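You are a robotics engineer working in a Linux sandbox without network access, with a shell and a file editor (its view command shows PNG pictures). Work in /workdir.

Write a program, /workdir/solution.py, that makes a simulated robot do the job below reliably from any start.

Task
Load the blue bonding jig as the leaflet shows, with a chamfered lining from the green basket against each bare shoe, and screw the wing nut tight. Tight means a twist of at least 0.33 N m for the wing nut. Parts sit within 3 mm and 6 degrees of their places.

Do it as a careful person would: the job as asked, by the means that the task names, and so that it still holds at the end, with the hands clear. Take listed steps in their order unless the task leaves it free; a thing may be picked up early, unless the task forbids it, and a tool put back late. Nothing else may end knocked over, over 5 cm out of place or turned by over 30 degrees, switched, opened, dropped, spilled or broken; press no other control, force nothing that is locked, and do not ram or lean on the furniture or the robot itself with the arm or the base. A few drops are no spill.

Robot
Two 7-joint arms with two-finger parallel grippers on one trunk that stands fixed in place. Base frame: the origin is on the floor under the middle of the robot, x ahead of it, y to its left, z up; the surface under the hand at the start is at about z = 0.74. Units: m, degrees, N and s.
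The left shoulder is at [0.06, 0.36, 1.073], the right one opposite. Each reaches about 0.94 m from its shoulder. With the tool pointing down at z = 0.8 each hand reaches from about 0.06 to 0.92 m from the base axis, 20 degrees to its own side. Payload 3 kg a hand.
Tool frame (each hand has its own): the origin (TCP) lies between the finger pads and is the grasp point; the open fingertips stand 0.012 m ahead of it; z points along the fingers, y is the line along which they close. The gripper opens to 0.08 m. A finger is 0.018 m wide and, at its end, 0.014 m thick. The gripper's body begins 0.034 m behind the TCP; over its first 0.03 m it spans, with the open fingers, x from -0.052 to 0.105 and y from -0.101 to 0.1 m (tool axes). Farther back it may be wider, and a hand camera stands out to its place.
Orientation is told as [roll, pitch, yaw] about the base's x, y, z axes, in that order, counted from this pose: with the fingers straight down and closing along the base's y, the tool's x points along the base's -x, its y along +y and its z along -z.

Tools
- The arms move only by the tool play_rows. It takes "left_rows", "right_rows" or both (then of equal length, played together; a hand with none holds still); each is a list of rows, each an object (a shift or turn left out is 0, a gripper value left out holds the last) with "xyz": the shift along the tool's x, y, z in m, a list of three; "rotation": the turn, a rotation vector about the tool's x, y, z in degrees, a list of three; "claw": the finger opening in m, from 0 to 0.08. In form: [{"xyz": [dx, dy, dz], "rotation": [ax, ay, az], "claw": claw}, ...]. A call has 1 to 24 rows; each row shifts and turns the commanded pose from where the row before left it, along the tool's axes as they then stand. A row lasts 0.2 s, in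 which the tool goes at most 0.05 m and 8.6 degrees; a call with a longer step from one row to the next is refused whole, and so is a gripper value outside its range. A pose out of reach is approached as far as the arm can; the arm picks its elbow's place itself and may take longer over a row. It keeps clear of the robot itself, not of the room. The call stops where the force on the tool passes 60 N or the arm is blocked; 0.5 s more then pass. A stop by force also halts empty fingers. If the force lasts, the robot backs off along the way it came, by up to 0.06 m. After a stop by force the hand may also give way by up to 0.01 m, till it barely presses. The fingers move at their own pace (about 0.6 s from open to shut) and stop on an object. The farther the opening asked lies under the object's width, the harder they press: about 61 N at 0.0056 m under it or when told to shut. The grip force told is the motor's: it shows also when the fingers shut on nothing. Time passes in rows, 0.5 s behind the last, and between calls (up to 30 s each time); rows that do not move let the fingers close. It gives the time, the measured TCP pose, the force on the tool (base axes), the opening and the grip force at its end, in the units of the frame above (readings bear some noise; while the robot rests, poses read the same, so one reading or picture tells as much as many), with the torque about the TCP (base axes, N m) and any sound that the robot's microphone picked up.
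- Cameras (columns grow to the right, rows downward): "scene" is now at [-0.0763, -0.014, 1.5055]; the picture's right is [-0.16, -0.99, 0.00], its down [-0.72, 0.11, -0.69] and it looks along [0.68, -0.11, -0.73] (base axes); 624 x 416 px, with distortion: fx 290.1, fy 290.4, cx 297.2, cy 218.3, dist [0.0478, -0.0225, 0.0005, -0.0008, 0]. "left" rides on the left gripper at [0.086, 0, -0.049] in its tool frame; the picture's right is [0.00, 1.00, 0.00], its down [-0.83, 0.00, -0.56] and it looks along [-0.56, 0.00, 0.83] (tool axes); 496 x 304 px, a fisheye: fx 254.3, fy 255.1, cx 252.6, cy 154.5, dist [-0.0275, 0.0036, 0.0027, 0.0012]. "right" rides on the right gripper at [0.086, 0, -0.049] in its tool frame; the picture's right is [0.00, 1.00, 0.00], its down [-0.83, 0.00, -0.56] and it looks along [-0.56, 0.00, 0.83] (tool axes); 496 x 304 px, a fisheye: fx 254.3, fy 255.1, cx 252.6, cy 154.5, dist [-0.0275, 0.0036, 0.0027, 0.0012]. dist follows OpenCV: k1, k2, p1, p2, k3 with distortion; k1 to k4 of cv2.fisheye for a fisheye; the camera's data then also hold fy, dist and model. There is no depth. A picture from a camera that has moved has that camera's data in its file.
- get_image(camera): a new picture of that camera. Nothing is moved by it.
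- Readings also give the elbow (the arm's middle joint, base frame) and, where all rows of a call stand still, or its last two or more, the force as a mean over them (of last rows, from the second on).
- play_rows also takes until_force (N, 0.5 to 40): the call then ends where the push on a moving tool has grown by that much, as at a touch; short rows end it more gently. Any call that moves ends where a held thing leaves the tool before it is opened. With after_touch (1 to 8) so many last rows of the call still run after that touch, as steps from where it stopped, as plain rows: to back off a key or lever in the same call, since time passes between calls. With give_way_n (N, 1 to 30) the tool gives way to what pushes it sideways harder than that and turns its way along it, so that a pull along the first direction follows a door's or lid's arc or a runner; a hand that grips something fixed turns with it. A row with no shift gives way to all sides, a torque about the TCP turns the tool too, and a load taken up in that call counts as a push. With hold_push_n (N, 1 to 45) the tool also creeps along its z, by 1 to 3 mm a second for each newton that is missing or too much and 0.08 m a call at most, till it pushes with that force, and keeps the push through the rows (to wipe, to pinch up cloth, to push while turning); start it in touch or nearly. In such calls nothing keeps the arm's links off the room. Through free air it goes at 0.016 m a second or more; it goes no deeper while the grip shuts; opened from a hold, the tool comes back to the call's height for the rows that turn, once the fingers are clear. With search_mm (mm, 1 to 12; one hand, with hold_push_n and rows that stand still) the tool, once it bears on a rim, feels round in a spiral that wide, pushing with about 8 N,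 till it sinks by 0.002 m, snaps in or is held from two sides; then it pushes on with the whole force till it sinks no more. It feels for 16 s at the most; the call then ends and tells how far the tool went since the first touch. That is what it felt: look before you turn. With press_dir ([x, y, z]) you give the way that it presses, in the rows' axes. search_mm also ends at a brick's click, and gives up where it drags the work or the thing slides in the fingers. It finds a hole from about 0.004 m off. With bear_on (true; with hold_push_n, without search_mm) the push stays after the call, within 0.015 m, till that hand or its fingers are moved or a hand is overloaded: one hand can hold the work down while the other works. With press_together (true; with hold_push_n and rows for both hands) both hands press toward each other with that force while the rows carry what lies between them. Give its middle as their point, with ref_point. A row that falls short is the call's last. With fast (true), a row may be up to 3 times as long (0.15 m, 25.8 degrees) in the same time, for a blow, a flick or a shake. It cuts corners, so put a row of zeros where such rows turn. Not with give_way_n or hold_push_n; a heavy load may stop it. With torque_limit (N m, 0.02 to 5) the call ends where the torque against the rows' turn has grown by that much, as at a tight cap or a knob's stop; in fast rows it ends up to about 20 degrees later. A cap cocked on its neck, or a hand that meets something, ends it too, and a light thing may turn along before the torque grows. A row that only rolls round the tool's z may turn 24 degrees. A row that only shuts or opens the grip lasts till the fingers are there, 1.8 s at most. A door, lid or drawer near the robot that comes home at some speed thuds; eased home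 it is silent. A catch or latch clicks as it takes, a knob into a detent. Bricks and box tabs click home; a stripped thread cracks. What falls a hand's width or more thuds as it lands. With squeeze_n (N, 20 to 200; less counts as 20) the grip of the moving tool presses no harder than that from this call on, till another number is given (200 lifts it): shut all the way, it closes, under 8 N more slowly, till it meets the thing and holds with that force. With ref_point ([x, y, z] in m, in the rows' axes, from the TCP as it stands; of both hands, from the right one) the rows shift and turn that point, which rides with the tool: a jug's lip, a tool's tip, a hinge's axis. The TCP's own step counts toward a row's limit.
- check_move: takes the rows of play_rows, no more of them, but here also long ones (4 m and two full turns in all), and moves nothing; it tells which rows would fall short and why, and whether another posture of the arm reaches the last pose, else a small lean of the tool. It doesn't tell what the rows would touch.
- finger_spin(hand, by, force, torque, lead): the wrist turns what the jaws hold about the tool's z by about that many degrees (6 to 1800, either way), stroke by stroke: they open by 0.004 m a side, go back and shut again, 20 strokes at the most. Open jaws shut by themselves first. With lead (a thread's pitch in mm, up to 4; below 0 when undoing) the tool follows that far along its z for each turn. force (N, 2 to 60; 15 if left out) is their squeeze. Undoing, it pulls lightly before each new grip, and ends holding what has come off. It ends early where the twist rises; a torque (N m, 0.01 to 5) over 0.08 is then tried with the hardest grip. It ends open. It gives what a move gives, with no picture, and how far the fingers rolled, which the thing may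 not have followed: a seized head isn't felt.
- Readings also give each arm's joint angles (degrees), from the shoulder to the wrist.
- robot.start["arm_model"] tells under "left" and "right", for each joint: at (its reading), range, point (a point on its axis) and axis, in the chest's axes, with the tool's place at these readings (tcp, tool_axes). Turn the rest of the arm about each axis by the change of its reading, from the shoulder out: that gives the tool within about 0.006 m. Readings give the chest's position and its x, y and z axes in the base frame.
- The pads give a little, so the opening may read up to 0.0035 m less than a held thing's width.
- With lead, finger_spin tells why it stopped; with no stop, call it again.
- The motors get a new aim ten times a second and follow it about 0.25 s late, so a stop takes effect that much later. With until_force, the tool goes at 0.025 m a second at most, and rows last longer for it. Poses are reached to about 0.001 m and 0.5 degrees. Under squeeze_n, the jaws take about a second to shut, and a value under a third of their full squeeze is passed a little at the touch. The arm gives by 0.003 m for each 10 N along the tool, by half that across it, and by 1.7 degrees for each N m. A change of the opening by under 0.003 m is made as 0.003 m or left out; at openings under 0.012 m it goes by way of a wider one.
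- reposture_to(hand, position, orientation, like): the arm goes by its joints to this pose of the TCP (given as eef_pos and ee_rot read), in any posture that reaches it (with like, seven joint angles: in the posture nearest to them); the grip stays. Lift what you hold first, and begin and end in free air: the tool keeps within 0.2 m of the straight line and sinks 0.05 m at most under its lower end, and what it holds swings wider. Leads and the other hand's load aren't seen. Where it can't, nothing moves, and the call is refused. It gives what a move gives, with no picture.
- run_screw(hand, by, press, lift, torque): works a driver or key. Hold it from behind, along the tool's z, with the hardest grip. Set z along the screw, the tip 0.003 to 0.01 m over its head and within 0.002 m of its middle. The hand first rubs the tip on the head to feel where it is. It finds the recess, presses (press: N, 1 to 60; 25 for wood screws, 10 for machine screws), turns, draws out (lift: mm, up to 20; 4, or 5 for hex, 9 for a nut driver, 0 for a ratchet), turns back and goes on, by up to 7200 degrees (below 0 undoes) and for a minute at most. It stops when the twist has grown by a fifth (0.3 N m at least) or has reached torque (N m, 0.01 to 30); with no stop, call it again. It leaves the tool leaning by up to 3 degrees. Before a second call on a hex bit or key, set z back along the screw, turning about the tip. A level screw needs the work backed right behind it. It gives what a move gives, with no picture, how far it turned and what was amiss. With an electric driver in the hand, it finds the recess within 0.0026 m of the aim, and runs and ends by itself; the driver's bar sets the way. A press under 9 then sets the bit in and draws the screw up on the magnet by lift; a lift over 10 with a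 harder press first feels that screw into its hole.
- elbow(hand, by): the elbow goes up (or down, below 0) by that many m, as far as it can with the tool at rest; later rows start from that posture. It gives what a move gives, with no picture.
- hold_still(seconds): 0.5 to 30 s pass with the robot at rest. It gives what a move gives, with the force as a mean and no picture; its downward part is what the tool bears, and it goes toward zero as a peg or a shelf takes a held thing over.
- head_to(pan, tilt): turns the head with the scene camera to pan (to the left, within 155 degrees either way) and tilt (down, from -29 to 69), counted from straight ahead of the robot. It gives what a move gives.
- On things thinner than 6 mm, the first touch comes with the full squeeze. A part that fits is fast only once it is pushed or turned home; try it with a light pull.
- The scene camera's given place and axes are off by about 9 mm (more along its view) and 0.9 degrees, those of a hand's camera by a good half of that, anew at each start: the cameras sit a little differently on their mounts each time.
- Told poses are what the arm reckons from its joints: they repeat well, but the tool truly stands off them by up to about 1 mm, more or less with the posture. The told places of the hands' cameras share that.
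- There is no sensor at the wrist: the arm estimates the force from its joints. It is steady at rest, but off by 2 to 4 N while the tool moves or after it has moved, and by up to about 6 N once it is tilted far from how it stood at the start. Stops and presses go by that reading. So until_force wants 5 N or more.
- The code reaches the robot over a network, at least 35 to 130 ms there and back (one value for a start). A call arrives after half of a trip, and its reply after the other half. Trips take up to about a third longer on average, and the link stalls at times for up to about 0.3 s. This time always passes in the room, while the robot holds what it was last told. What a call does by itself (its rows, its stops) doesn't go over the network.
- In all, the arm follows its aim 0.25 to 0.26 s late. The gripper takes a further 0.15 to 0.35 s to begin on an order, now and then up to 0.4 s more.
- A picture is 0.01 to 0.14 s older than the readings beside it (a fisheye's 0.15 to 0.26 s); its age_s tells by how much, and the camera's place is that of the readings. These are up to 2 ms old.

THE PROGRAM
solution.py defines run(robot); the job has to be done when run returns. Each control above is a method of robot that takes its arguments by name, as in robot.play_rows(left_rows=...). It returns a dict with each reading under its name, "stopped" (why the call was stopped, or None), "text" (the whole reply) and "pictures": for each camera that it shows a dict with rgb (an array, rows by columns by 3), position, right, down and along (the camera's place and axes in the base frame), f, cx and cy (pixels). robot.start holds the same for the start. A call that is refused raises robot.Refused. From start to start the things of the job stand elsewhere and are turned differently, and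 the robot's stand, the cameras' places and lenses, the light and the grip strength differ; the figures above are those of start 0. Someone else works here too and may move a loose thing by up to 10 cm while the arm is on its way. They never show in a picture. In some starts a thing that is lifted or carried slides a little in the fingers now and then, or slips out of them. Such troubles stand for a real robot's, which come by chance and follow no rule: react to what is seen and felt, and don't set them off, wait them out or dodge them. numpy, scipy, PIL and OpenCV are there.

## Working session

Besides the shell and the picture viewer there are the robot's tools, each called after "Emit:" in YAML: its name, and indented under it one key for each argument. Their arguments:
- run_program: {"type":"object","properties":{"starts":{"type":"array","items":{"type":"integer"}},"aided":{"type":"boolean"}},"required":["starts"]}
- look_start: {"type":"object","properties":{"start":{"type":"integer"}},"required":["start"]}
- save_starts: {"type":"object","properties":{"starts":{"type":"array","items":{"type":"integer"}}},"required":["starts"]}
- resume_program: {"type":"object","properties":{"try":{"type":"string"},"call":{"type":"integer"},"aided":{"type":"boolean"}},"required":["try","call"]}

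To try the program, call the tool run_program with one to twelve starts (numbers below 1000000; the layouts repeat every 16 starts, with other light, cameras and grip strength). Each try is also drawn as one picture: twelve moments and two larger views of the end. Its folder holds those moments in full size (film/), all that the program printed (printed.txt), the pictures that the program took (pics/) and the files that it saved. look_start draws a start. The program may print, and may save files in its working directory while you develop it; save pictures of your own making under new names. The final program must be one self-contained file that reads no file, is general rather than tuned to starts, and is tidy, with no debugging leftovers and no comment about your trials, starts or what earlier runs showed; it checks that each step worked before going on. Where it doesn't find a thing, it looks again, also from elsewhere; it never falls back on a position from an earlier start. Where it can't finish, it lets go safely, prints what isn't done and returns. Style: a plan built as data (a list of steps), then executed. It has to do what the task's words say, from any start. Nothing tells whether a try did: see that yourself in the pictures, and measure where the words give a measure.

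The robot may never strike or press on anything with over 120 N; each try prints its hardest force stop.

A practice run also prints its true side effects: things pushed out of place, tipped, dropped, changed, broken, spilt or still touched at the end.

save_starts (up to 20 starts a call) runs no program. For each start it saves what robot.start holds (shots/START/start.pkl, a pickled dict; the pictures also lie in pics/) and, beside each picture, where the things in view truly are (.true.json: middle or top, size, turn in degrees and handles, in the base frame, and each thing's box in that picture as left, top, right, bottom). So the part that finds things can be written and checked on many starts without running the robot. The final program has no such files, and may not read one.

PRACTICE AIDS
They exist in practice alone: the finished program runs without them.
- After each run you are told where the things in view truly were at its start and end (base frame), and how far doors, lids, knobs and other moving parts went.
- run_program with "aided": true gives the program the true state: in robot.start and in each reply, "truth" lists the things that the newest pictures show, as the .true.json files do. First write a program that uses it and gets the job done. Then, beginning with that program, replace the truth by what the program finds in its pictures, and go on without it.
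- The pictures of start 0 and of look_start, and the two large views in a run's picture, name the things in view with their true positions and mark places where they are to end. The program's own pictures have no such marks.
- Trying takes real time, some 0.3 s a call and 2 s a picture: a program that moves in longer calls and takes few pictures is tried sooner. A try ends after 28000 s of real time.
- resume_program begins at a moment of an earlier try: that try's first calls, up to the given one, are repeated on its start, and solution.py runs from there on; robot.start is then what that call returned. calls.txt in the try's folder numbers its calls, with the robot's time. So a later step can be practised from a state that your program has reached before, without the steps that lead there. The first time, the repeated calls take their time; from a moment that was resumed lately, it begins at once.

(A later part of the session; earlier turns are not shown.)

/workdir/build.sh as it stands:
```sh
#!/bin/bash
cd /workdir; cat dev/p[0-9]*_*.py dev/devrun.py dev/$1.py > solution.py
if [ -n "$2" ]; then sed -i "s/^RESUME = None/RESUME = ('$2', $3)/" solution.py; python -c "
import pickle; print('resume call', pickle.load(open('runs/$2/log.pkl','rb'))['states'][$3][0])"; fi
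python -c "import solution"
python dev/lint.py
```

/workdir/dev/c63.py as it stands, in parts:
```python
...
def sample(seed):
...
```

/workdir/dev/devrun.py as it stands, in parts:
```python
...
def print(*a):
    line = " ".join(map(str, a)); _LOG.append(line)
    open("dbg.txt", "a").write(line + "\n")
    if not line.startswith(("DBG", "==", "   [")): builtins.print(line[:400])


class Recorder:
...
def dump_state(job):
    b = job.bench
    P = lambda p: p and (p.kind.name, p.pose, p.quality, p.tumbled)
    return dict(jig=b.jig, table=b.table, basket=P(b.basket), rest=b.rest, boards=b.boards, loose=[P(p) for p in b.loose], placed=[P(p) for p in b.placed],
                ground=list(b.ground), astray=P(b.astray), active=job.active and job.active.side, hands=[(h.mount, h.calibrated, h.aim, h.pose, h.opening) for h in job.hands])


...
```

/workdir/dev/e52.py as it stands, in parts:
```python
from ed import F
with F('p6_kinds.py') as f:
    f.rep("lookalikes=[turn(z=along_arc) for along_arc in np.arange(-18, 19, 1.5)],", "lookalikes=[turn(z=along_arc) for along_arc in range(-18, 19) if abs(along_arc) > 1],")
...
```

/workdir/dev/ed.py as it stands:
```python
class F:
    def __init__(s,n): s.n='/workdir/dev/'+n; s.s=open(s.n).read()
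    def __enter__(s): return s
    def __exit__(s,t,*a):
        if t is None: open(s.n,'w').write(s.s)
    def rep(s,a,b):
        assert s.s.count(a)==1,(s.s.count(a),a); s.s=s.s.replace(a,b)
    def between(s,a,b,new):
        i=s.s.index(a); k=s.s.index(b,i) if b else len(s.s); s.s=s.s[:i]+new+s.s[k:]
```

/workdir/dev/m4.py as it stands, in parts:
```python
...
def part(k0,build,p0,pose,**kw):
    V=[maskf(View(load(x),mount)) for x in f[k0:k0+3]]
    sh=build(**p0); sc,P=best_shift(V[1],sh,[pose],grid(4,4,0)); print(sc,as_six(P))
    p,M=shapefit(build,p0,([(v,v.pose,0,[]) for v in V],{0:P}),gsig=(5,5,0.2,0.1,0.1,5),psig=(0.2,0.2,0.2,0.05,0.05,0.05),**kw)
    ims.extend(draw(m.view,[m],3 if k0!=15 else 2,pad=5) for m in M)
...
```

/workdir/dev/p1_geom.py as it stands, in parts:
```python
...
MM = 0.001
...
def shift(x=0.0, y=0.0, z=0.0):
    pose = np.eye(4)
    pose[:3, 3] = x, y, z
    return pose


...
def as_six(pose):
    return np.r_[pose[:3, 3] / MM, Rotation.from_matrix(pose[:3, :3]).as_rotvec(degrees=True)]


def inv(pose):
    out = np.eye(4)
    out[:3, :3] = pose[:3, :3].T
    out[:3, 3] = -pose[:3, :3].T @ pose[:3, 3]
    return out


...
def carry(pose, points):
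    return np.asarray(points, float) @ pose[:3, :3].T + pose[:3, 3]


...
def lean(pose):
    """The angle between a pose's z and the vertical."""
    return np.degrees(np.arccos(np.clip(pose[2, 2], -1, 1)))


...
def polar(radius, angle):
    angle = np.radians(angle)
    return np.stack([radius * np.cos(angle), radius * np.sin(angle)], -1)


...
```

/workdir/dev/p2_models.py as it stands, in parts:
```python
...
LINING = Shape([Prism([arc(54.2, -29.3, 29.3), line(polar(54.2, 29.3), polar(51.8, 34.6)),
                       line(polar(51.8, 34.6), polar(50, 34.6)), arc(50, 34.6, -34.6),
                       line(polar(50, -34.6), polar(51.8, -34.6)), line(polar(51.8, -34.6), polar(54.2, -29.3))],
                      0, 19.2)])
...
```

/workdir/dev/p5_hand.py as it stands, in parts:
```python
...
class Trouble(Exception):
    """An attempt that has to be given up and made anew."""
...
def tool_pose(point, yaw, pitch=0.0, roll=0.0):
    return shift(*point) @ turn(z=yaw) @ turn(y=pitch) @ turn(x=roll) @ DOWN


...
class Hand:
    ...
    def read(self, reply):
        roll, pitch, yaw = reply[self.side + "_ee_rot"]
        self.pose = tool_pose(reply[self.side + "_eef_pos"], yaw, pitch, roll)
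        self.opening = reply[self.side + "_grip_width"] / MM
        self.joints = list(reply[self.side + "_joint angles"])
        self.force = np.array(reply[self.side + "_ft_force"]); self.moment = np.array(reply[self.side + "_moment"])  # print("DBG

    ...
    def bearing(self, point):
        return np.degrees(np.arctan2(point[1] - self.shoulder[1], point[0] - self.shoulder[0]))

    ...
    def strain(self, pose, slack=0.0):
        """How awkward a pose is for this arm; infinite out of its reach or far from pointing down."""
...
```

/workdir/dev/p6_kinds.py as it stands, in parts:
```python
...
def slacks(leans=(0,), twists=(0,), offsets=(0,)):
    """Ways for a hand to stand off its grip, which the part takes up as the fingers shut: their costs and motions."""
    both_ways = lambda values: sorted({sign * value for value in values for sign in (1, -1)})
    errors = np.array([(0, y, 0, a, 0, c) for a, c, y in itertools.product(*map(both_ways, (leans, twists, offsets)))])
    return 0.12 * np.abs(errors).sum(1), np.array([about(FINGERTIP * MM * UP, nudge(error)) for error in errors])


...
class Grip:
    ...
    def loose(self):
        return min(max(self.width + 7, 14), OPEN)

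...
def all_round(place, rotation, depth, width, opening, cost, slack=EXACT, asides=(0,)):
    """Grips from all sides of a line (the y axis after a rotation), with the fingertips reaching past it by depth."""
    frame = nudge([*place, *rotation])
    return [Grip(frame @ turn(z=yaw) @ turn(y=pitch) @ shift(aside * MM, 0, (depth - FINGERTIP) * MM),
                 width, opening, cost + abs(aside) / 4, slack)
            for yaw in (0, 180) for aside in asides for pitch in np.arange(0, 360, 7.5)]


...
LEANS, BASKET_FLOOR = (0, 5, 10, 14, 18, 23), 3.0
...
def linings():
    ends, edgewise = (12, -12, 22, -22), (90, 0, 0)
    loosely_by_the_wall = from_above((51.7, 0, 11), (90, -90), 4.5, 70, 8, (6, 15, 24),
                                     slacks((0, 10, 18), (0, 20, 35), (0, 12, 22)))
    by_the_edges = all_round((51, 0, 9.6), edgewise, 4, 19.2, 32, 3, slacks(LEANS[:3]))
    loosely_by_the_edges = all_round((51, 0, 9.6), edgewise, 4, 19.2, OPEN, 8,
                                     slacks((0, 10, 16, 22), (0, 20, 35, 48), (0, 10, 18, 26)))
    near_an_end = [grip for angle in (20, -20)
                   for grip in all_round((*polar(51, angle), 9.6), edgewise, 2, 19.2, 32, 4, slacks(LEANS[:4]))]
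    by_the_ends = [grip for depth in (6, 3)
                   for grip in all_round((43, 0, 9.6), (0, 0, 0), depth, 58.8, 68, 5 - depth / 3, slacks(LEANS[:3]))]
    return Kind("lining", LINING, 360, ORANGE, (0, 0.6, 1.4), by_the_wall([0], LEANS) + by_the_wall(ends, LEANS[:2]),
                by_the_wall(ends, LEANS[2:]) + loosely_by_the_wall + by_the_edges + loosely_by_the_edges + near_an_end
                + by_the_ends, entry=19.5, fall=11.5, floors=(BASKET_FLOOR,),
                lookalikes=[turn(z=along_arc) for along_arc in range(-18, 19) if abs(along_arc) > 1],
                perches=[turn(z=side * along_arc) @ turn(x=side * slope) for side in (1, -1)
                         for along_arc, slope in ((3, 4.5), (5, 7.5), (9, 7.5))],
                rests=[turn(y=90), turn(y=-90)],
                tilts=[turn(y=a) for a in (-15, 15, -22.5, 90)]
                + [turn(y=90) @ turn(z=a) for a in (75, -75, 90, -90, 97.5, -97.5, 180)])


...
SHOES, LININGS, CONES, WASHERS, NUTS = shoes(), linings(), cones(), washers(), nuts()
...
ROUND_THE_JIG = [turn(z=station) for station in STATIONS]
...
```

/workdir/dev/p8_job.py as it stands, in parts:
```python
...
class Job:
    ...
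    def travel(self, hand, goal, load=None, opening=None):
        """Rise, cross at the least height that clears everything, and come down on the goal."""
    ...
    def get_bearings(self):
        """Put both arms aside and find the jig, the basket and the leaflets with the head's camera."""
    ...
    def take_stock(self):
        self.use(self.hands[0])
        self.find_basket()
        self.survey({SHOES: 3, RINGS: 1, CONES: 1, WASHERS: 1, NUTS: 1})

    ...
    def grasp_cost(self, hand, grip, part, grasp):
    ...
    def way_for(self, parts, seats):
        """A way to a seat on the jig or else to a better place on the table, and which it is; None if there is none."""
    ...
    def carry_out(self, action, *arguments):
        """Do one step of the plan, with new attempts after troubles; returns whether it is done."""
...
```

```bash
cd /workdir/dev; export OMP_NUM_THREADS=1 OPENBLAS_NUM_THREADS=1; cat > c64.py <<'E'
import sys; sys.argv=['x','[]']
exec(open('c63.py').read())
import builtins
pr=builtins.print
j,p,seats,s=sample(1006); b=j.bench; kind=p.kind; pr(s,flush=True)
for q in b.loose: pr(q.kind.name,(carry(inv(b.basket.pose),q.middle)/MM).round(),round(lean(q.pose)))
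pr(as_six(b.basket.pose),as_six(b.jig))
for target in ((6,13),(-30,0),(0,0)):
    q=replace(p,pose=shift(*(carry(b.basket.pose,(target[0]*MM,target[1]*MM,0))-p.middle)[:2],0)@p.pose)
    if p in b.loose: b.loose.remove(p)
    n=0
    for hand in j.hands:
      for grip in [*kind.grips,*kind.other_grips]:
        pose=q.pose@grip.pose
        if pose[2,2]>=0: continue
        for c,g in zip(grip.slack[0],pose@grip.slack[1]):
            if np.isfinite(hand.strain(g)) and np.isfinite(j.grasp_cost(hand,grip,q,g)): n+=1
    pr(target,n,bool(j.way_for([q],seats)))
E
timeout 500 python c64.py 2>&1 | grep -v DBG | cut -c1-200 | head -70
```

```text
1006 L14 s8 lining jig lean 90 up -1 along 45 jig[ 62. 282.] bas[58. 43.]
washer [-134. -294.   14.] 0
spreader cone [ 113. -180.   13.] 0
wing nut [ 134. -310.   11.] 0
lining [58. 43. 10.] 90
[499.93 221.22 741.5    0.     0.     0.97] [489.1  -14.68 755.14   0.     0.    -1.29]
(6, 13) 0 False
(-30, 0) 0 False
(0, 0) 0 False
```

```bash
cd /workdir/dev; export OMP_NUM_THREADS=1 OPENBLAS_NUM_THREADS=1; python - <<'E'
from ed import F
with F('p6_kinds.py') as f:
    f.rep('''    near_an_end = [grip for angle in (20, -20)
                   for grip in all_round((*polar(51, angle), 9.6), edgewise, 2, 19.2, 32, 4, slacks(LEANS[:4]))]
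''','''    squarely, askew = (32, 4, slacks(LEANS[:4])), (50, 8, slacks((0, 10, 16), (20, 35)))
    near_an_end = [grip for angle in (20, -20) for manner in (squarely, askew)
                   for grip in all_round((*polar(51, angle), 9.6), edgewise, 2, 19.2, *manner)]
''')
E
timeout 500 python c64.py 2>&1 | grep -v DBG | cut -c1-200 | tail -3; (timeout 550 python c63.py "range(1000,1040,2)" 2>&1 | grep -v DBG > o1.txt &) ; timeout 500 python c63.py "range(1041,1081,2)" 2>&1 | grep -v DBG > o2.txt; cat o1.txt o2.txt | cut -c1-150
```

```text
(6, 13) 12 True
(-30, 0) 6 True
(0, 0) 11 True
1041 L1 s8 lining jig lean 90 up 1 along -20 jig[ 37. 214.] bas[65. -1.] :: shove OK regrip 34
1043 L3 s8 lining jig lean 90 up 1 along 33 jig[ 45. 158.] bas[-12.  46.] :: OK regrip 4
1045 L5 s8 lining jig lean 90 up 1 along 11 jig[ 10. 152.] bas[  4. -20.] :: OK regrip 4
1047 L7 s8 lining jig lean 0 up 0 along 80 jig[ 51. 255.] bas[55. 28.] :: OK direct 2
1049 L9 s8 lining jig lean 90 up 1 along -24 jig[105. 230.] bas[75. 20.] :: shove shove OK regrip 72
1051 L11 s8 lining jig lean 0 up -0 along 15 jig[-118.  225.] bas[-87.   7.] :: shove shove OK regrip 114
1053 L13 s8 lining jig lean 0 up -0 along 4 jig[-112.  289.] bas[-77.  35.] :: OK regrip 5
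1055 L15 s8 lining jig lean 90 up -1 along 12 jig[-13. 286.] bas[ 1. 56.] :: OK regrip 2
1057 L1 s8 lining jig lean 90 up 1 along -23 jig[-29. 165.] bas[ -1. -51.] :: OK regrip 4
1059 L3 s8 lining jig lean 90 up -1 along 27 jig[-17. 280.] bas[ 86. -49.] :: pry16 pry20 shove OK regrip 80
1061 L5 s8 lining jig lean 90 up 1 along 51 jig[-86. 141.] bas[-91. -38.] :: pry32 shove OK regrip 69
1063 L7 s8 lining jig lean 90 up -1 along 17 jig[-90. 238.] bas[-86.  30.] :: pry40 shove OK regrip 43
```

```bash
cd /workdir/dev; sleep 45; cat o1.txt | cut -c1-150; cat t11.py; cat ../tr.sh
```

```text
RESUME = None
def run(robot):
    import pickle, time, traceback
    np.set_printoptions(precision=2, suppress=True, linewidth=170, legacy="1.25")
    rec, states, first = Recorder(robot), {}, 0
    try:
        if RESUME:
            old = pickle.load(open(f"/workdir/runs/{RESUME[0]}/log.pkl", "rb")); first = RESUME[1]
            rec.n = old["states"][first][0]; rec.log = old["log"][:rec.n + 1]; rec.start = unstrip(rec.log[0][2]); states = {k: v for k, v in old["states"].items() if k < first}
        job = Job(rec)
        if RESUME: load_state(job, old["states"][first][1])
        plain, offs = job.line_up, {4: 3.3, 5: -5, 6: 8}
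        def line_up(way, aside):
            a = offs.pop(len(job.bench.placed), 0); seat = way.seat; way.seat = seat @ turn(z=a)
            g = plain(way, aside); way.seat = seat; return g
        job.line_up = line_up
        if first == 99: first = max(states)
        result = "ALL DONE"
        for i, (words, *step) in list(enumerate(PLAN))[first:9]:
            states[i] = rec.n, dump_state(job)
            print("== step", i, words, "call", rec.n, "cpu", round(time.process_time()))
            if not job.carry_out(*step):
                result = "NOT DONE " + words; break
        states[99] = rec.n, dump_state(job)
        job.withdraw()
    except Exception:
        print(traceback.format_exc()); result = "CRASH " + traceback.format_exc()[-300:]
    finally:
        pickle.dump(dict(log=rec.log, states=states), open("log.pkl", "wb"))
    print(result)
#!/bin/bash
# compact trace
grep -v "^   \[.*\] \[" runs/$1/dbg.txt | grep "shove\|choose\|Trouble\|width\|fallen\|== step\|DONE\|stopped\|DROP" | cut -c1-${2:-110}
```

```bash
cd /workdir/dev; cat > t13.py <<'E'


RESUME = None
def run(robot):
    import pickle, time, traceback
    np.set_printoptions(precision=1, suppress=True, linewidth=170, legacy="1.25")
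    rec, states = Recorder(robot), {}
    try:
        job = Job(rec); b = job.bench
        job.get_bearings(); job.take_stock()
        for _ in range(2): job.carry_out("load", LININGS, ROUND_THE_JIG)
        rng = np.random.default_rng(int(b.jig[0, 3] * 1e5)); home = b.basket.pose
        room = job.make_room
        def make_room(p, seats):
            states[rec.n] = rec.n, dump_state(job)
            print("ROOM", rec.n, "lean", round(lean(p.pose)), "up", round(p.pose[2, 0]), carry(inv(b.basket.pose), p.middle) / MM, "basket", as_six(inv(home) @ b.basket.pose)[[0, 1, 5]])
            room(p, seats)
        job.make_room = make_room
        carry_to, drops = job.carry_to, [0]
        def dropping(way, height):
            if drops[0] >= 3: return carry_to(way, height)
            drops[0] += 1; h = way.hand
            print("TOOK at", carry(inv(b.basket.pose), way.part.middle) / MM, "basket", as_six(inv(home) @ b.basket.pose)[[0, 1, 5]])
            sx, sy = rng.choice([-1, 1], 2)
            spot = carry(b.basket.pose, (sx * 0.100, sy * 0.058, 0.112))
            goal = tool_pose(spot, h.bearing(spot) - 55 * h.sign + rng.uniform(-40, 40), 0, rng.choice([0, 25]))
            goal = shift(*(spot - carry(goal @ way.held, LINING.middle))[:2], 0) @ goal
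            job.travel(h, goal, carry(way.held, LINING.points))
            b.astray.pose = h.pose @ way.held; h.grip(way.grip.width + 20); job.holding = False; job.way = None
            raise Trouble("DROP")
        job.carry_to = dropping
        for _ in range(2):
            if job.carry_out("load", LININGS, ROUND_THE_JIG): print("DONE"); break
    except Exception:
        print(traceback.format_exc()[-380:])
    finally:
        states[99] = rec.n, dump_state(job)
        pickle.dump(dict(log=rec.log, states=states), open("log.pkl", "wb"))
E
cd ..; ./build.sh t13
```

```text
unused {'WING', 'load_state', 'unstrip', 'RESUME'}
```

Emit:
run_program:
  starts: [78,79,80]

```text
start 78: the program ran to its end; ended at 498 s after 207 calls; force stops 0; side effects: none; picture: runs/050_start78/film.png
truly, at the start (base frame, m): clamp ring middle [0.592, -0.239, 0.749], turned -45.0 degrees; spreader cone middle [0.617, 0.044, 0.755], turned 65.0 degrees; chamfered lining middle [0.444, 0.215, 0.755], turned -5.0 degrees; bare clutch shoe middle [0.424, -0.167, 0.752], turned -89.0 degrees; chamfered lining middle [0.499, 0.226, 0.755], turned 2.0 degrees; bare clutch shoe middle [0.349, -0.213, 0.752], turned -1.0 degrees; chamfered lining middle [0.554, 0.217, 0.755], turned 9.0 degrees; bare clutch shoe middle [0.437, -0.274, 0.752], turned 135.0 degrees; thick washer middle [0.371, -0.075, 0.756], turned 96.0 degrees; wing nut middle [0.64, -0.086, 0.753], turned -50.0 degrees; green basket middle [0.5, 0.221, 0.78], turned 1.0 degrees; leaflet middle [0.811, 0.084, 0.874], turned -94.0 degrees; blue-taped bundle middle [0.591, -0.421, 0.752], turned -101.0 degrees; red-taped bundle middle [0.471, -0.367, 0.752], turned 77.0 degrees; washer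 rest middle [0.371, -0.075, 0.748], turned -84.0 degrees
truly, at the end (base frame, m): clamp ring middle [0.592, -0.239, 0.749], turned -45.0 degrees; spreader cone middle [0.617, 0.044, 0.755], turned 65.0 degrees; chamfered lining middle [0.441, -0.014, 0.765], turned 179.0 degrees; bare clutch shoe middle [0.424, -0.167, 0.752], turned -89.0 degrees; chamfered lining middle [0.514, 0.027, 0.765], turned 59.0 degrees; bare clutch shoe middle [0.349, -0.213, 0.752], turned -1.0 degrees; chamfered lining middle [0.512, -0.057, 0.765], turned -61.0 degrees; bare clutch shoe middle [0.437, -0.274, 0.752], turned 135.0 degrees; thick washer middle [0.371, -0.075, 0.756], turned 96.0 degrees; wing nut middle [0.64, -0.086, 0.753], turned -50.0 degrees; washer rest middle [0.371, -0.075, 0.748], turned -84.0 degrees; green basket middle [0.497, 0.223, 0.78], turned 1.0 degrees; leaflet middle [0.811, 0.084, 0.874], turned -94.0 degrees; red-taped bundle middle [0.471, -0.367, 0.752], turned 77.0 degrees; blue-taped bundle middle [0.591, -0.421, 0.752], turned -101.0 degrees; brown mailer left inner wall middle [0.428, -0.466, 0.743], turned to 0.0 degrees (shut 90.0, open 0.0)
truly, parts that move: brown mailer front wall turns from 90 (shut) to 0 (open) degrees: 0 at the start, 0 to 0 on the way, 0 at the end; brown mailer left front ear turns from 90 (shut) to 0 (open) degrees: -0 at the start, -0 to -0 on the way, -0 at the end; brown mailer left outer wall turns from 90 (shut) to 0 (open) degrees: 0 at the start, 0 to 0 on the way, 0 at the end; brown mailer left wall top turns from 90 (shut) to 0 (open) degrees: 0 at the start, 0 to 0 on the way, 0 at the end; brown mailer back wall turns from 90 (shut) to 0 (open) degrees: -0 at the start, -0 to -0 on the way, -0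 at the end; brown mailer right front ear turns from 90 (shut) to 0 (open) degrees: -0 at the start, -0 to -0 on the way, -0 at the end; brown mailer right outer wall turns from 90 (shut) to 0 (open) degrees: 0 at the start, 0 to 0 on the way, 0 at the end; brown mailer left inner wall turns from 90 (shut) to 0 (open) degrees: 0 at the start, 0 to 0 on the way, 0 at the end
TOOK at [54.  -4.9 12.4] basket [0. 0. 0.]
Trouble: the right hand has no clear way.
TOOK at [54.  -4.9 12.4] basket [0. 0. 0.]
Trouble: the right hand has no clear way.
ROOM 89 lean 90 up -1 [90.2  1.3  9.8] basket [ 1.2 -0.4  0.1]
Trouble: no hand can bring the lining to its seat.
ROOM 106 lean 90 up -1 [72.9  3.1  9.4] basket [-3.7  1.8 -0.2]
Trouble: no hand can bring the lining to its seat.
ROOM 122 lean 90 up -1 [43.8 -1.3  9.8] basket [-3.8  1.4 -0.2]
Trouble: no hand can bring the lining to its seat.
TOOK at [ 16.3 -11.7  10. ] basket [-3.4  1.4 -0.2]
Trouble: the right hand has no clear way.
DONE

start 79: the program ran to its end; ended at 2125 s after 731 calls; force stops 1, the hardest at 60 N; side effects: none; picture: runs/050_start79/film.png
truly, at the start (base frame, m): clamp ring middle [0.882, -0.054, 0.748], turned -66.0 degrees; spreader cone middle [0.727, 0.146, 0.754], turned 80.0 degrees; chamfered lining middle [0.454, 0.135, 0.754], turned 36.0 degrees; bare clutch shoe middle [0.707, -0.081, 0.751], turned -76.0 degrees; chamfered lining middle [0.489, 0.179, 0.754], turned 43.0 degrees; bare clutch shoe middle [0.629, -0.148, 0.751], turned 58.0 degrees; chamfered lining middle [0.537, 0.208, 0.754], turned 50.0 degrees; bare clutch shoe middle [0.776, -0.202, 0.751], turned -154.0 degrees; thick washer middle [0.548, -0.068, 0.755], turned 144.0 degrees; wing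 nut middle [0.792, 0.054, 0.752], turned -76.0 degrees; washer rest middle [0.548, -0.068, 0.747], turned -36.0 degrees; green basket middle [0.493, 0.177, 0.779], turned 42.0 degrees; leaflet middle [0.822, 0.32, 0.874], turned -41.0 degrees
truly, at the end (base frame, m): clamp ring middle [0.882, -0.054, 0.748], turned -66.0 degrees; spreader cone middle [0.727, 0.146, 0.754], turned 80.0 degrees; chamfered lining middle [0.631, -0.011, 0.765], turned -136.0 degrees; bare clutch shoe middle [0.707, -0.081, 0.751], turned -77.0 degrees; chamfered lining middle [0.652, 0.069, 0.765], turned 104.0 degrees; bare clutch shoe middle [0.629, -0.148, 0.751], turned 58.0 degrees; chamfered lining middle [0.759, -0.014, 0.747], turned 88.0 degrees; bare clutch shoe middle [0.776, -0.202, 0.751], turned -154.0 degrees; thick washer middle [0.548, -0.068, 0.755], turned 144.0 degrees; wing nut middle [0.792, 0.054, 0.752], turned -76.0 degrees; washer rest middle [0.548, -0.068, 0.747], turned -36.0 degrees; red-taped bundle middle [0.901, -0.237, 0.761], turned -58.0 degrees; blue-taped bundle middle [1.025, -0.192, 0.751], turned -55.0 degrees; green basket middle [0.473, 0.147, 0.779], turned 38.0 degrees; leaflet middle [0.822, 0.32, 0.874], turned -41.0 degrees; brown mailer left inner wall middle [0.942, -0.34, 0.742], turned to 0.0 degrees (shut 90.0, open 0.0)
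truly, parts that move: door lever turns from 0 (shut) to 40 (open) degrees: -0 at the start, -0 to -0 on the way, -0 at the end; door turns from 0 (shut) to 100 (open) degrees: 0 at the start, 0 to 0 on the way, 0 at the end; brown mailer left inner wall turns from 90 (shut) to 0 (open) degrees: 0 at the start, 0 to 0 on the way, 0 at the end; brown mailer left wall top turns from 90 (shut) to 0 (open) degrees: 0 at the start, 0 to 0 on the way, 0 at the end
Trouble: no hand can bring the lining to its seat.
TOOK at [45.7 -4.1 10.5] basket [-32.1  -5.6   0.7]
Trouble: DROP.
ROOM 290 lean 90 up 1 [ 79.9 -33.7   9.9] basket [-38.8 -10.5  -2.1]
Trouble: no hand can bring the lining to its seat.
Trouble: no grip brings the lining to its seat.
ROOM 454 lean 90 up 1 [ 124.6 -329.5    6.6] basket [-39.8  -9.   -1.9]
Trouble: no hand can bring the lining to its seat.
ROOM 470 lean 90 up 1 [  91.5 -336.9    6.8] basket [-33.9  -9.   -1.9]
Trouble: no hand can bring the lining to its seat.
ROOM 486 lean 90 up 1 [ 121.1 -322.4    6.7] basket [-45.   -8.9  -1.8]
Trouble: no hand can bring the lining to its seat.
ROOM 502 lean 90 up 1 [ 136.7 -311.9    6.7] basket [-33.7  -8.7  -2. ]
Trouble: no hand can bring the lining to its seat.
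ROOM 516 lean 90 up 1 [ 141.8 -311.     6.8] basket [-40.4  -9.1  -1.8]
Trouble: no hand can bring the lining to its seat.
ROOM 532 lean 90 up 1 [ 116.3 -322.3    6.5] basket [-30.2  -9.2  -1.9]
Trouble: no hand can bring the lining to its seat.
ROOM 548 lean 90 up 1 [ 141.4 -308.3    7.2] basket [-33.9  -9.8  -2. ]
Trouble: no hand can bring the lining to its seat.
ROOM 565 lean 90 up 1 [ 112.1 -312.2    6.8] basket [-33.7  -9.3  -1.9]
Trouble: no hand can bring the lining to its seat.
ROOM 581 lean 90 up 1 [ 131.2 -315.7    6.7] basket [-45.3  -9.4  -1.9]
Trouble: no hand can bring the lining to its seat.
ROOM 597 lean 90 up 1 [ 136.8 -324.5    6.8] basket [-33.9  -9.2  -1.9]
Trouble: no hand can bring the lining to its seat.
ROOM 613 lean 90 up 1 [ 111.3 -312.5    6.8] basket [-34.   -9.7  -1.9]
Trouble: no hand can bring the lining to its seat.
ROOM 629 lean 90 up 1 [ 124.1 -312.9    6.7] basket [-45.2  -8.9  -1.9]
Trouble: no hand can bring the lining to its seat.
ROOM 646 lean 90 up 1 [ 147.7 -309.5    6.6] basket [-33.7  -9.5  -2.1]
Trouble: no hand can bring the lining to its seat.
ROOM 662 lean 90 up 1 [ 129.2 -312.4    6.7] basket [-44.9  -9.2  -1.9]
Trouble: no hand can bring the lining to its seat.
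ROOM 678 lean 90 up 1 [ 119.3 -311.6    6.8] basket [-33.3 -10.1  -2. ]
Trouble: no hand can bring the lining to its seat.
ROOM 694 lean 90 up 1 [ 135.2 -320.9    6.7] basket [-33.7  -9.1  -1.9]
Trouble: no hand can bring the lining to its seat.
ROOM 710 lean 90 up 1 [ 104.  -318.2    6.3] basket [-33.3 -10.2  -1.8]
Trouble: no hand can bring the lining to its seat.
ROOM 726 lean 90 up 1 [ 114.4 -323.5    6.7] basket [-33.5  -9.5  -1.9]
Trouble: no hand can bring the lining to its seat.

start 80: the program ran to its end; ended at 1200 s after 464 calls; force stops 0; side effects: none; picture: runs/050_start80/film.png
truly, at the start (base frame, m): clamp ring middle [0.894, -0.171, 0.747], turned -131.0 degrees; spreader cone middle [0.707, 0.011, 0.754], turned -71.0 degrees; chamfered lining middle [0.475, 0.066, 0.753], turned 30.0 degrees; bare clutch shoe middle [0.585, -0.261, 0.75], turned 168.0 degrees; chamfered lining middle [0.514, 0.106, 0.753], turned 37.0 degrees; bare clutch shoe middle [0.657, -0.308, 0.75], turned -68.0 degrees; chamfered lining middle [0.565, 0.13, 0.753], turned 44.0 degrees; bare clutch shoe middle [0.756, -0.259, 0.75], turned -137.0 degrees; thick washer middle [0.52, -0.146, 0.754], turned 112.0 degrees; wing nut middle [0.769, -0.09, 0.751], turned 95.0 degrees; washer rest middle [0.52, -0.146, 0.746], turned -68.0 degrees; green basket middle [0.518, 0.103, 0.778], turned 36.0 degrees
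truly, at the end (base frame, m): clamp ring middle [0.894, -0.171, 0.747], turned -131.0 degrees; spreader cone middle [0.707, 0.011, 0.754], turned -71.0 degrees; chamfered lining middle [0.699, -0.098, 0.764], turned -18.0 degrees; bare clutch shoe middle [0.585, -0.261, 0.75], turned 168.0 degrees; chamfered lining middle [0.641, -0.037, 0.764], turned 99.0 degrees; chamfered lining middle [0.615, -0.116, 0.764], turned -138.0 degrees; bare clutch shoe middle [0.756, -0.259, 0.75], turned -137.0 degrees; thick washer middle [0.52, -0.146, 0.754], turned 112.0 degrees; wing nut middle [0.769, -0.09, 0.751], turned 95.0 degrees; washer rest middle [0.52, -0.146, 0.746], turned -68.0 degrees; green basket middle [0.506, 0.113, 0.778], turned 34.0 degrees; door middle [0.444, 0.93, 0.999], turned to 0.0 degrees (shut 0.0, open 100.0); red-taped bundle middle [0.88, -0.348, 0.75], turned -59.0 degrees; leaflet middle [0.934, 0.131, 0.873], turned -46.0 degrees; door lever middle [0.638, 0.716, 1.021], turned to -0.0 degrees (shut 0.0, open 40.0); blue-taped bundle middle [1.005, -0.308, 0.75], turned -57.0 degrees
truly, parts that move: door turns from 0 (shut) to 100 (open) degrees: 0 at the start, 0 to 0 on the way, 0 at the end; door lever turns from 0 (shut) to 40 (open) degrees: -0 at the start, -0 to -0 on the way, -0 at the end; brown mailer left inner wall turns from 90 (shut) to 0 (open) degrees: 0 at the start, 0 to 0 on the way, 0 at the end
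TOOK at [-55.   -9.6  12.7] basket [0. 0. 0.]
Trouble: DROP.
ROOM 85 lean 90 up -1 [ 62.3 -32.    9.8] basket [ 3.3 -2.6  4.2]
Trouble: no hand can bring the lining to its seat.
TOOK at [ 36.7 -18.6   8.4] basket [ 4.4 -2.8  4.1]
Trouble: DROP.
ROOM 136 lean 90 up -1 [ 83.8 -34.7   9.7] basket [-8.5 -4.5  3.8]
Trouble: no hand can bring the lining to its seat.
ROOM 155 lean 90 up -1 [ 58.1 -23.6   9.5] basket [-13.4  -1.4   6.3]
Trouble: no hand can bring the lining to its seat.
TOOK at [37.2 -7.3  9.3] basket [-12.7   3.9   0.4]
Trouble: the right hand has no clear way.
Trouble: the lining is not where it was seen.
Trouble: the lining is not where it was seen.
Trouble: no grip brings the lining to its seat.
DONE
```

```bash
cd /workdir; grep -v "^   \[.*\] \[" runs/050_start79/dbg.txt | grep "shove\|choose\|Trouble\|ROOM\|TOOK\|stopped\|DROP" | grep -v "no hand can" | cut -c1-170 | head -75
```

```text
DBG choose right [51.7  0.  11.6] 22 lean 0 0 6 6
Trouble: the lining is not on its seat.
DBG choose right [ 50.6 -10.7  11. ] 22 lean 2 0 5 0
Trouble: the lining is not on its seat.
DBG choose right [51.7  0.  11. ] 22 lean 1 0 5 0
DBG choose right [51.7  0.  11.6] 22 lean 0 0 8 6
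DBG choose left [ 50.6 -10.7  12.9] 22 lean 0 0 18 18
DBG choose left [51.7  0.  11.6] 22 lean 0 0 15 6
DBG choose left [51.7  0.  11.6] 22 lean 0 0 15 6
DBG choose left [51.7  0.  12.2] 22 lean 0 0 22 12
TOOK at [53.7 -2.7 12.7] basket [0. 0. 0.]
Trouble: DROP.
ROOM 154 lean 90 up -1 [-63.  -10.3   9.9] basket [ 2.4 -4.7  4.7]
DBG choose left [ 49.9 -17.2   9.6] 32 lean 90 90 7 8
DBG choose right [ 49.9 -18.    9.6] 32 lean 90 90 15 15
DBG shove lining left False [ 7.9 29.   0. ] [0. 0.] [447.5  99.1 763.3] (-13.433565535047917, array([-19.8,  10.2,   0. ]))
DBG shoved [0.5 0.4 1.1] [-2.9 -0.3  0.2] 0.0
DBG choose left [ 49.9 -17.2   9.6] 50 lean 90 90 7 8
   [179] stopped: stopped in row 1 (left hand): the held thing left the tool; the commanded pose is now the measured one
Trouble: the grip missed the lining.
ROOM 190 lean 90 up -1 [-42.2   4.2   9.8] basket [ 4.7 -1.7  4.6]
DBG choose left [ 49.9 -17.2   9.6] 32 lean 90 90 8 8
DBG choose right [ 49.9 -18.    9.6] 32 lean 90 90 15 15
DBG shove lining left False [21.3 21.1  0. ] [0. 0.] [441.3 132.5 763.3] (-28.496989188447696, array([-19.8,  10.2,   0. ]))
DBG shoved [0.8 1.  0.1] [-2.5 -1.   1.1] 0.0
DBG choose left [ 49.9 -16.9   9.6] 32 lean 90 90 15 15
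TOOK at [-16.9   8.9   9.9] basket [ 5.8 -2.5  4.9]
Trouble: DROP.
ROOM 229 lean 90 up 1 [62.1  3.9  9.8] basket [6.5 0.  5.1]
DBG choose right [47.1  1.   9.6] 80.0 lean 90 90 14 15
DBG choose right [47.1  1.   9.6] 80.0 lean 90 90 14 15
DBG choose right [47.1  1.   9.6] 80.0 lean 90 90 14 15
DBG choose right [47.  -0.5  9.6] 80.0 lean 90 90 10 8
DBG shove lining left False [ -7.6 -29.    0. ] [0. 0.] [554.3 263.1 763.8] (167.276411332524, array([-22.8,  10.3,   0. ]))
DBG shoved [0.3 0.1 0.6] [-1.5 -0.5  0.1] 0.0
ROOM 247 lean 90 up 1 [53.1 -1.9 10.6] basket [-9.9 -5.8  0.1]
DBG choose left [47.1 -1.   9.6] 80.0 lean 90 90 14 15
DBG choose left [47.1 -1.   9.6] 80.0 lean 90 90 14 15
DBG choose right [47.1  1.   9.6] 80.0 lean 90 90 14 15
DBG shove lining left False [-22.9 -19.4   0. ] [0. 0.] [564.3 225.  763.3] (162.02888132881247, array([-19.8,  10.2,  -0. ]))
DBG shoved [-0.9 -0.2  0.3] [-1.  -1.2  0.7] 0.0
DBG choose right [47.1 -1.   9.6] 80.0 lean 90 90 14 15
   [276] stopped: stopped in row 1 (right hand): the held thing left the tool; the commanded pose is now the measured one
TOOK at [45.7 -4.1 10.5] basket [-32.1  -5.6   0.7]
Trouble: DROP.
ROOM 290 lean 90 up 1 [ 79.9 -33.7   9.9] basket [-38.8 -10.5  -2.1]
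DBG choose right [47.   0.5  9.6] 80.0 lean 90 90 7 8
DBG choose left [45.9 17.2  9.6] 50 lean 90 90 8 8
DBG choose right [47.1  1.   9.6] 80.0 lean 90 90 15 15
DBG shove lining right False [-29.7  -4.2   0. ] [0. 0.] [579.  167.2 771. ] (130.05713960511417, array([-22.8,  10.3,   0. ]))
DBG shoved [0.2 0.2 0.2] [ 0.3 -0.2 -1. ] 0.0
DBG choose right [47.  -0.5  9.6] 80.0 lean 90 90 7 8
DBG choose right [47.1  1.   9.6] 32 lean 90 90 15 15
DBG choose right [47.1  1.   9.6] 32 lean 90 90 15 15
DBG choose right [47.1  1.   9.6] 32 lean 90 90 15 15
Trouble: no grip brings the lining to its seat.
DBG choose right [47.1 -1.   9.6] 32 lean 90 90 15 15
DBG choose right [47.1 -1.   9.6] 32 lean 90 90 15 15
ROOM 454 lean 90 up 1 [ 124.6 -329.5    6.6] basket [-39.8  -9.   -1.9]
DBG shove lining right False [-21.6 -20.8   0. ] [0. 0.] [785.8 -21.  756.3] (58.96603092366488, array([  0., -10.,  -0.]))
DBG shoved [-0.7 -0.1  0.5] [0.6 0.  2.6] 0.0
ROOM 470 lean 90 up 1 [  91.5 -336.9    6.8] basket [-33.9  -9.   -1.9]
DBG shove lining right False [ 8.3 28.8  0. ] [0. 0.] [750.1 -94.8 756.3] (163.9660309236649, array([ 0., 10., -0.]))
DBG shoved [-0.6  0.3  0.3] [-2.  -0.6 -2. ] 0.0
ROOM 486 lean 90 up 1 [ 121.1 -322.4    6.7] basket [-45.   -8.9  -1.8]
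DBG shove lining right False [21.6 20.8  0. ] [0. 0.] [751.1 -60.  764.4] (73.96603092366492, array([-10.,  -0.,  -0.]))
DBG shoved [-0.2  0.4  0.6] [-2.8 -0.3 -1.1] 0.0
ROOM 502 lean 90 up 1 [ 136.7 -311.9    6.7] basket [-33.7  -8.7  -2. ]
DBG shove lining right False [ -8.3 -28.8   0. ] [0. 0.] [783.9  18.7 757.4] (-136.03396907633513, array([ 0., 22., -0.]))
   [506] stopped: stopped in row 4 (right hand): the force on the tool changed by as much as was asked; the commanded pose now lies on the row's line, as far along as the
DBG shoved [ 9.3 31.7  1.6] [-0.4  0.2 -0.2] 0.0
ROOM 516 lean 90 up 1 [ 141.8 -311.     6.8] basket [-40.4  -9.1  -1.8]
DBG shove lining right False [-21.6 -20.8   0. ] [0. 0.] [801.6   9.8 758.5] (88.08893375018026, array([ -9.9, -10.1,  -0. ]))
DBG shoved [-0.7 -0.9 -0.1] [ 0.1 -0.4 -1.1] 0.0
ROOM 532 lean 90 up 1 [ 116.3 -322.3    6.5] basket [-30.2  -9.2  -1.9]
```

```bash
cd /workdir; grep -n "stopped" runs/050_start79/dbg.txt | cut -c1-210; grep -n -B6 -A4 "60 N\|passed" runs/050_start79/dbg.txt | cut -c1-200 | head -40; echo; grep -v "^   \[.*\] \[" runs/050_start80/dbg.txt | grep "shove\|choose\|Trouble\|ROOM\|TOOK\|stopped\|DROP" | grep -v "no hand can" | cut -c1-130 | head -75;  grep -v "^   \[.*\] \[" runs/050_start78/dbg.txt | grep "shove\|Trouble\|ROOM\|TOOK\|stopped\|DROP" | grep -v "no hand can" | cut -c1-130
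```

```text
126:   [179] stopped: stopped in row 1 (left hand): the held thing left the tool; the commanded pose is now the measured one
195:   [276] stopped: stopped in row 1 (right hand): the held thing left the tool; the commanded pose is now the measured one
356:   [506] stopped: stopped in row 4 (right hand): the force on the tool changed by as much as was asked; the commanded pose now lies on the row's line, as far along as the tool got
397:   [568] stopped: stopped in row 8 (right hand): the force on the tool passed its limit at 60 N (the readings are from after the stop); the commanded pose is now the measured one
420:   [584] stopped: stopped in row 8 (right hand): the force on the tool changed by as much as was asked; the commanded pose now lies on the row's line, as far along as the tool got
465:   [616] stopped: stopped in row 6 (right hand): the force on the tool changed by as much as was asked; the commanded pose now lies on the row's line, as far along as the tool got
533:   [665] stopped: stopped in row 6 (right hand): the force on the tool changed by as much as was asked; the commanded pose now lies on the row's line, as far along as the tool got
391-   [561] picture
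392-   [563] picture
393-   [565] picture
394-DBG fallen 1.86 [754. -30. 747.] 92; 1.86 [754. -30. 747.] 89; 1.86 [754. -30. 747.] 89;
395-ROOM 565 lean 90 up 1 [ 112.1 -312.2    6.8] basket [-33.7  -9.3  -1.9]
396-DBG shove lining right False [29.1  7.2  0. ] [0. 0.] [726.3 -43.  764.2] (104.8431280971495, array([-9.9, 10.1,  0. ]))
397:   [568] stopped: stopped in row 8 (right hand): the force on the tool passed its limit at 60 N (the readings are from after the stop); the commanded pose is now the measured one
398:   [568] ['stops so far: 1, the hardest at 60 N']
399-DBG shoved [-12.9  -3.6   1.4] [-0.9  1.2  0.2] 9.9
400:   [569] ['stops so far: 1, the hardest at 60 N']
401:   [570] ['stops so far: 1, the hardest at 60 N']
402-Trouble: no hand can bring the lining to its seat.
403:   [571] ['stops so far: 1, the hardest at 60 N']
404:   [572] ['stops so far: 1, the hardest at 60 N']
405:   [573] ['stops so far: 1, the hardest at 60 N']
406:   [574] ['stops so far: 1, the hardest at 60 N']
407-   [575] picture
408-DBG survey [0.5 0.1 0.7] [('shoe', 1.59), ('shoe', 1.43), ('shoe', 1.79), ('clamp ring', 1.88), ('spreader cone', 1.37), ('wing nut', 1.94), ('washer', 2.0)]
409:   [576] ['stops so far: 1, the hardest at 60 N']
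410-   [577] picture
411:   [578] ['stops so far: 1, the hardest at 60 N']
412-   [579] picture
413:   [580] ['stops so far: 1, the hardest at 60 N']
414-   [581] picture
415-DBG fallen 1.97 [762. -28. 747.] 91; 1.96 [762. -28. 747.] 91; 1.96 [762. -28. 747.] 89;
416-ROOM 581 lean 90 up 1 [ 131.2 -315.7    6.7] basket [-45.3  -9.4  -1.9]
417-DBG shove lining right False [29.1  7.2  0. ] [0. 0.] [719.6 -44.8 756.3] (133.9660309236649, array([ 0., 10.,  0.]))
418:   [582] ['stops so far: 1, the hardest at 60 N']
419:   [583] ['stops so far: 1, the hardest at 60 N']
420-   [584] stopped: stopped in row 8 (right hand): the force on the tool changed by as much as was asked; the commanded pose now lies on the row's line, as far along as the tool got
421:   [584] ['stops so far: 1, the hardest at 60 N']
422-DBG shoved [-13.2  -2.8   0.9] [-2.  -1.2  0.2] 0.0
423:   [585] ['stops so far: 1, the hardest at 60 N']
424:   [586] ['stops so far: 1, the hardest at 60 N']
425-Trouble: no hand can bring the lining to its seat.
426:   [587] ['stops so far: 1, the hardest at 60 N']
427:   [588] ['stops so far: 1, the hardest at 60 N']
428:   [589] ['stops so far: 1, the hardest at 60 N']
429:   [590] ['stops so far: 1, the hardest at 60 N']
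430-   [591] picture

DBG choose right [51.7  0.  11.6] 22 lean 0 0 6 6
DBG choose right [51.7  0.  12.2] 22 lean 0 0 18 12
DBG choose right [51.7  0.  12.2] 22 lean 0 0 22 12
TOOK at [-55.   -9.6  12.7] basket [0. 0. 0.]
Trouble: DROP.
ROOM 85 lean 90 up -1 [ 62.3 -32.    9.8] basket [ 3.3 -2.6  4.2]
DBG choose right [49.9 18.   9.6] 50 lean 90 90 15 15
DBG choose right [49.9 17.2  9.6] 50 lean 90 90 8 8
DBG choose right [49.9 16.9  9.6] 32 lean 90 90 15 15
DBG shove lining left False [-29.8  -3.5   0. ] [0. 0.] [617.2 120.1 761.6] (-83.2043432673552, array([23., -0., -0.]))
DBG shoved [-1.3  0.7  0.2] [-0.5  0.8 -0.2] 0.0
DBG choose right [ 49.9 -18.    9.6] 50 lean 90 90 15 15
TOOK at [ 36.7 -18.6   8.4] basket [ 4.4 -2.8  4.1]
Trouble: DROP.
ROOM 136 lean 90 up -1 [ 83.8 -34.7   9.7] basket [-8.5 -4.5  3.8]
DBG choose right [48.9  0.   8.8] 68 lean 90 90 7 8
DBG choose right [49.9 18.   9.6] 50 lean 90 90 15 15
DBG shove lining right True [-29.8  -3.3   0. ] [24. 58.] [620.6 114.7 779.8] (98.14713647338571, array([-19.8,  10.2,   0. ]))
DBG shoved [ -0.    1.2 -12.5] [ 1.5 -1.4  9.7] 57.099999999999994
ROOM 155 lean 90 up -1 [ 58.1 -23.6   9.5] basket [-13.4  -1.4   6.3]
DBG choose right [48.8 -0.  11.2] 68 lean 90 90 15 15
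DBG shove lining right False [-29.6  -4.7   0. ] [0. 0.] [592.7 111.1 762.5] (85.68658470897473, array([-19.8,  10.2,  -0. ]))
DBG shoved [-0.9  0.7  1.1] [1.  0.2 0. ] 0.0
DBG choose right [46.   0.   9.2] 68 lean 90 90 7 8
TOOK at [37.2 -7.3  9.3] basket [-12.7   3.9   0.4]
Trouble: the right hand has no clear way.
DBG choose right [45.8 -0.   8.5] 68 lean 90 15 23 53
DBG choose right [45.8 -0.   8.5] 68 lean 90 15 23 53
DBG choose right [45.8 -0.   8.5] 68 lean 90 15 23 53
DBG choose right [45.8 -0.   8.5] 68 lean 90 15 23 53
DBG choose right [45.8 -0.   8.5] 68 lean 90 15 23 53
Trouble: the lining is not where it was seen.
DBG choose right [45.8 -0.   8.5] 68 lean 90 15 23 53
DBG choose right [45.8 -0.   8.5] 68 lean 90 15 23 53
DBG choose right [45.8 -0.   8.5] 68 lean 90 15 22 53
DBG choose right [45.8 -0.   8.5] 68 lean 90 15 23 53
DBG choose right [45.8 -0.   8.5] 68 lean 90 15 23 53
Trouble: the lining is not where it was seen.
DBG choose right [45.8 -0.   8.5] 68 lean 90 15 23 53
DBG choose right [45.8 -0.   8.5] 68 lean 90 15 23 53
DBG choose right [45.8 -0.   8.5] 68 lean 90 15 23 53
DBG choose right [45.8 -0.   8.5] 68 lean 90 15 23 53
DBG choose right [45.8 -0.   8.5] 68 lean 90 15 22 53
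DBG choose right [48.9  0.   8.8] 68 lean 90 90 8 8
DBG choose right [49.   0.   9.6] 68 lean 90 90 0 0
DBG choose right [45.8 -0.   8.5] 68 lean 90 15 23 53
Trouble: no grip brings the lining to its seat.
DBG choose right [51.7  0.  11. ] 22 lean 0 0 0 0
TOOK at [54.  -4.9 12.4] basket [0. 0. 0.]
Trouble: the right hand has no clear way.
TOOK at [54.  -4.9 12.4] basket [0. 0. 0.]
Trouble: the right hand has no clear way.
ROOM 89 lean 90 up -1 [90.2  1.3  9.8] basket [ 1.2 -0.4  0.1]
DBG shove lining right True [-30.   -0.5   0. ] [20. 54.] [601.2 208.  781.2] (92.74768855825846, array([-19.8,  10.2,   0. ]))
DBG shoved [ -0.7   0.9 -15.5] [ 0.  -0.1  8.2] 53.1
ROOM 106 lean 90 up -1 [72.9  3.1  9.4] basket [-3.7  1.8 -0.2]
DBG shove lining right False [-30.   -0.4   0. ] [0. 0.] [593.3 226.3 765.1] (122.78246626764312, array([-22.8,  10.3,   0. ]))
DBG shoved [-0.6  0.7  0.4] [ 1.6 -0.4 -0.8] 0.0
ROOM 122 lean 90 up -1 [43.8 -1.3  9.8] basket [-3.8  1.4 -0.2]
DBG shove lining right False [-30.   -0.4   0. ] [0. 0.] [565.5 221.5 764.6] (122.46160385416307, array([-19.8,  10.2,  -0. ]))
DBG shoved [-0.7 -0.1 -0. ] [ 0.7  0.5 -1.4] 0.0
TOOK at [ 16.3 -11.7  10. ] basket [-3.4  1.4 -0.2]
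Trouble: the right hand has no clear way.
```

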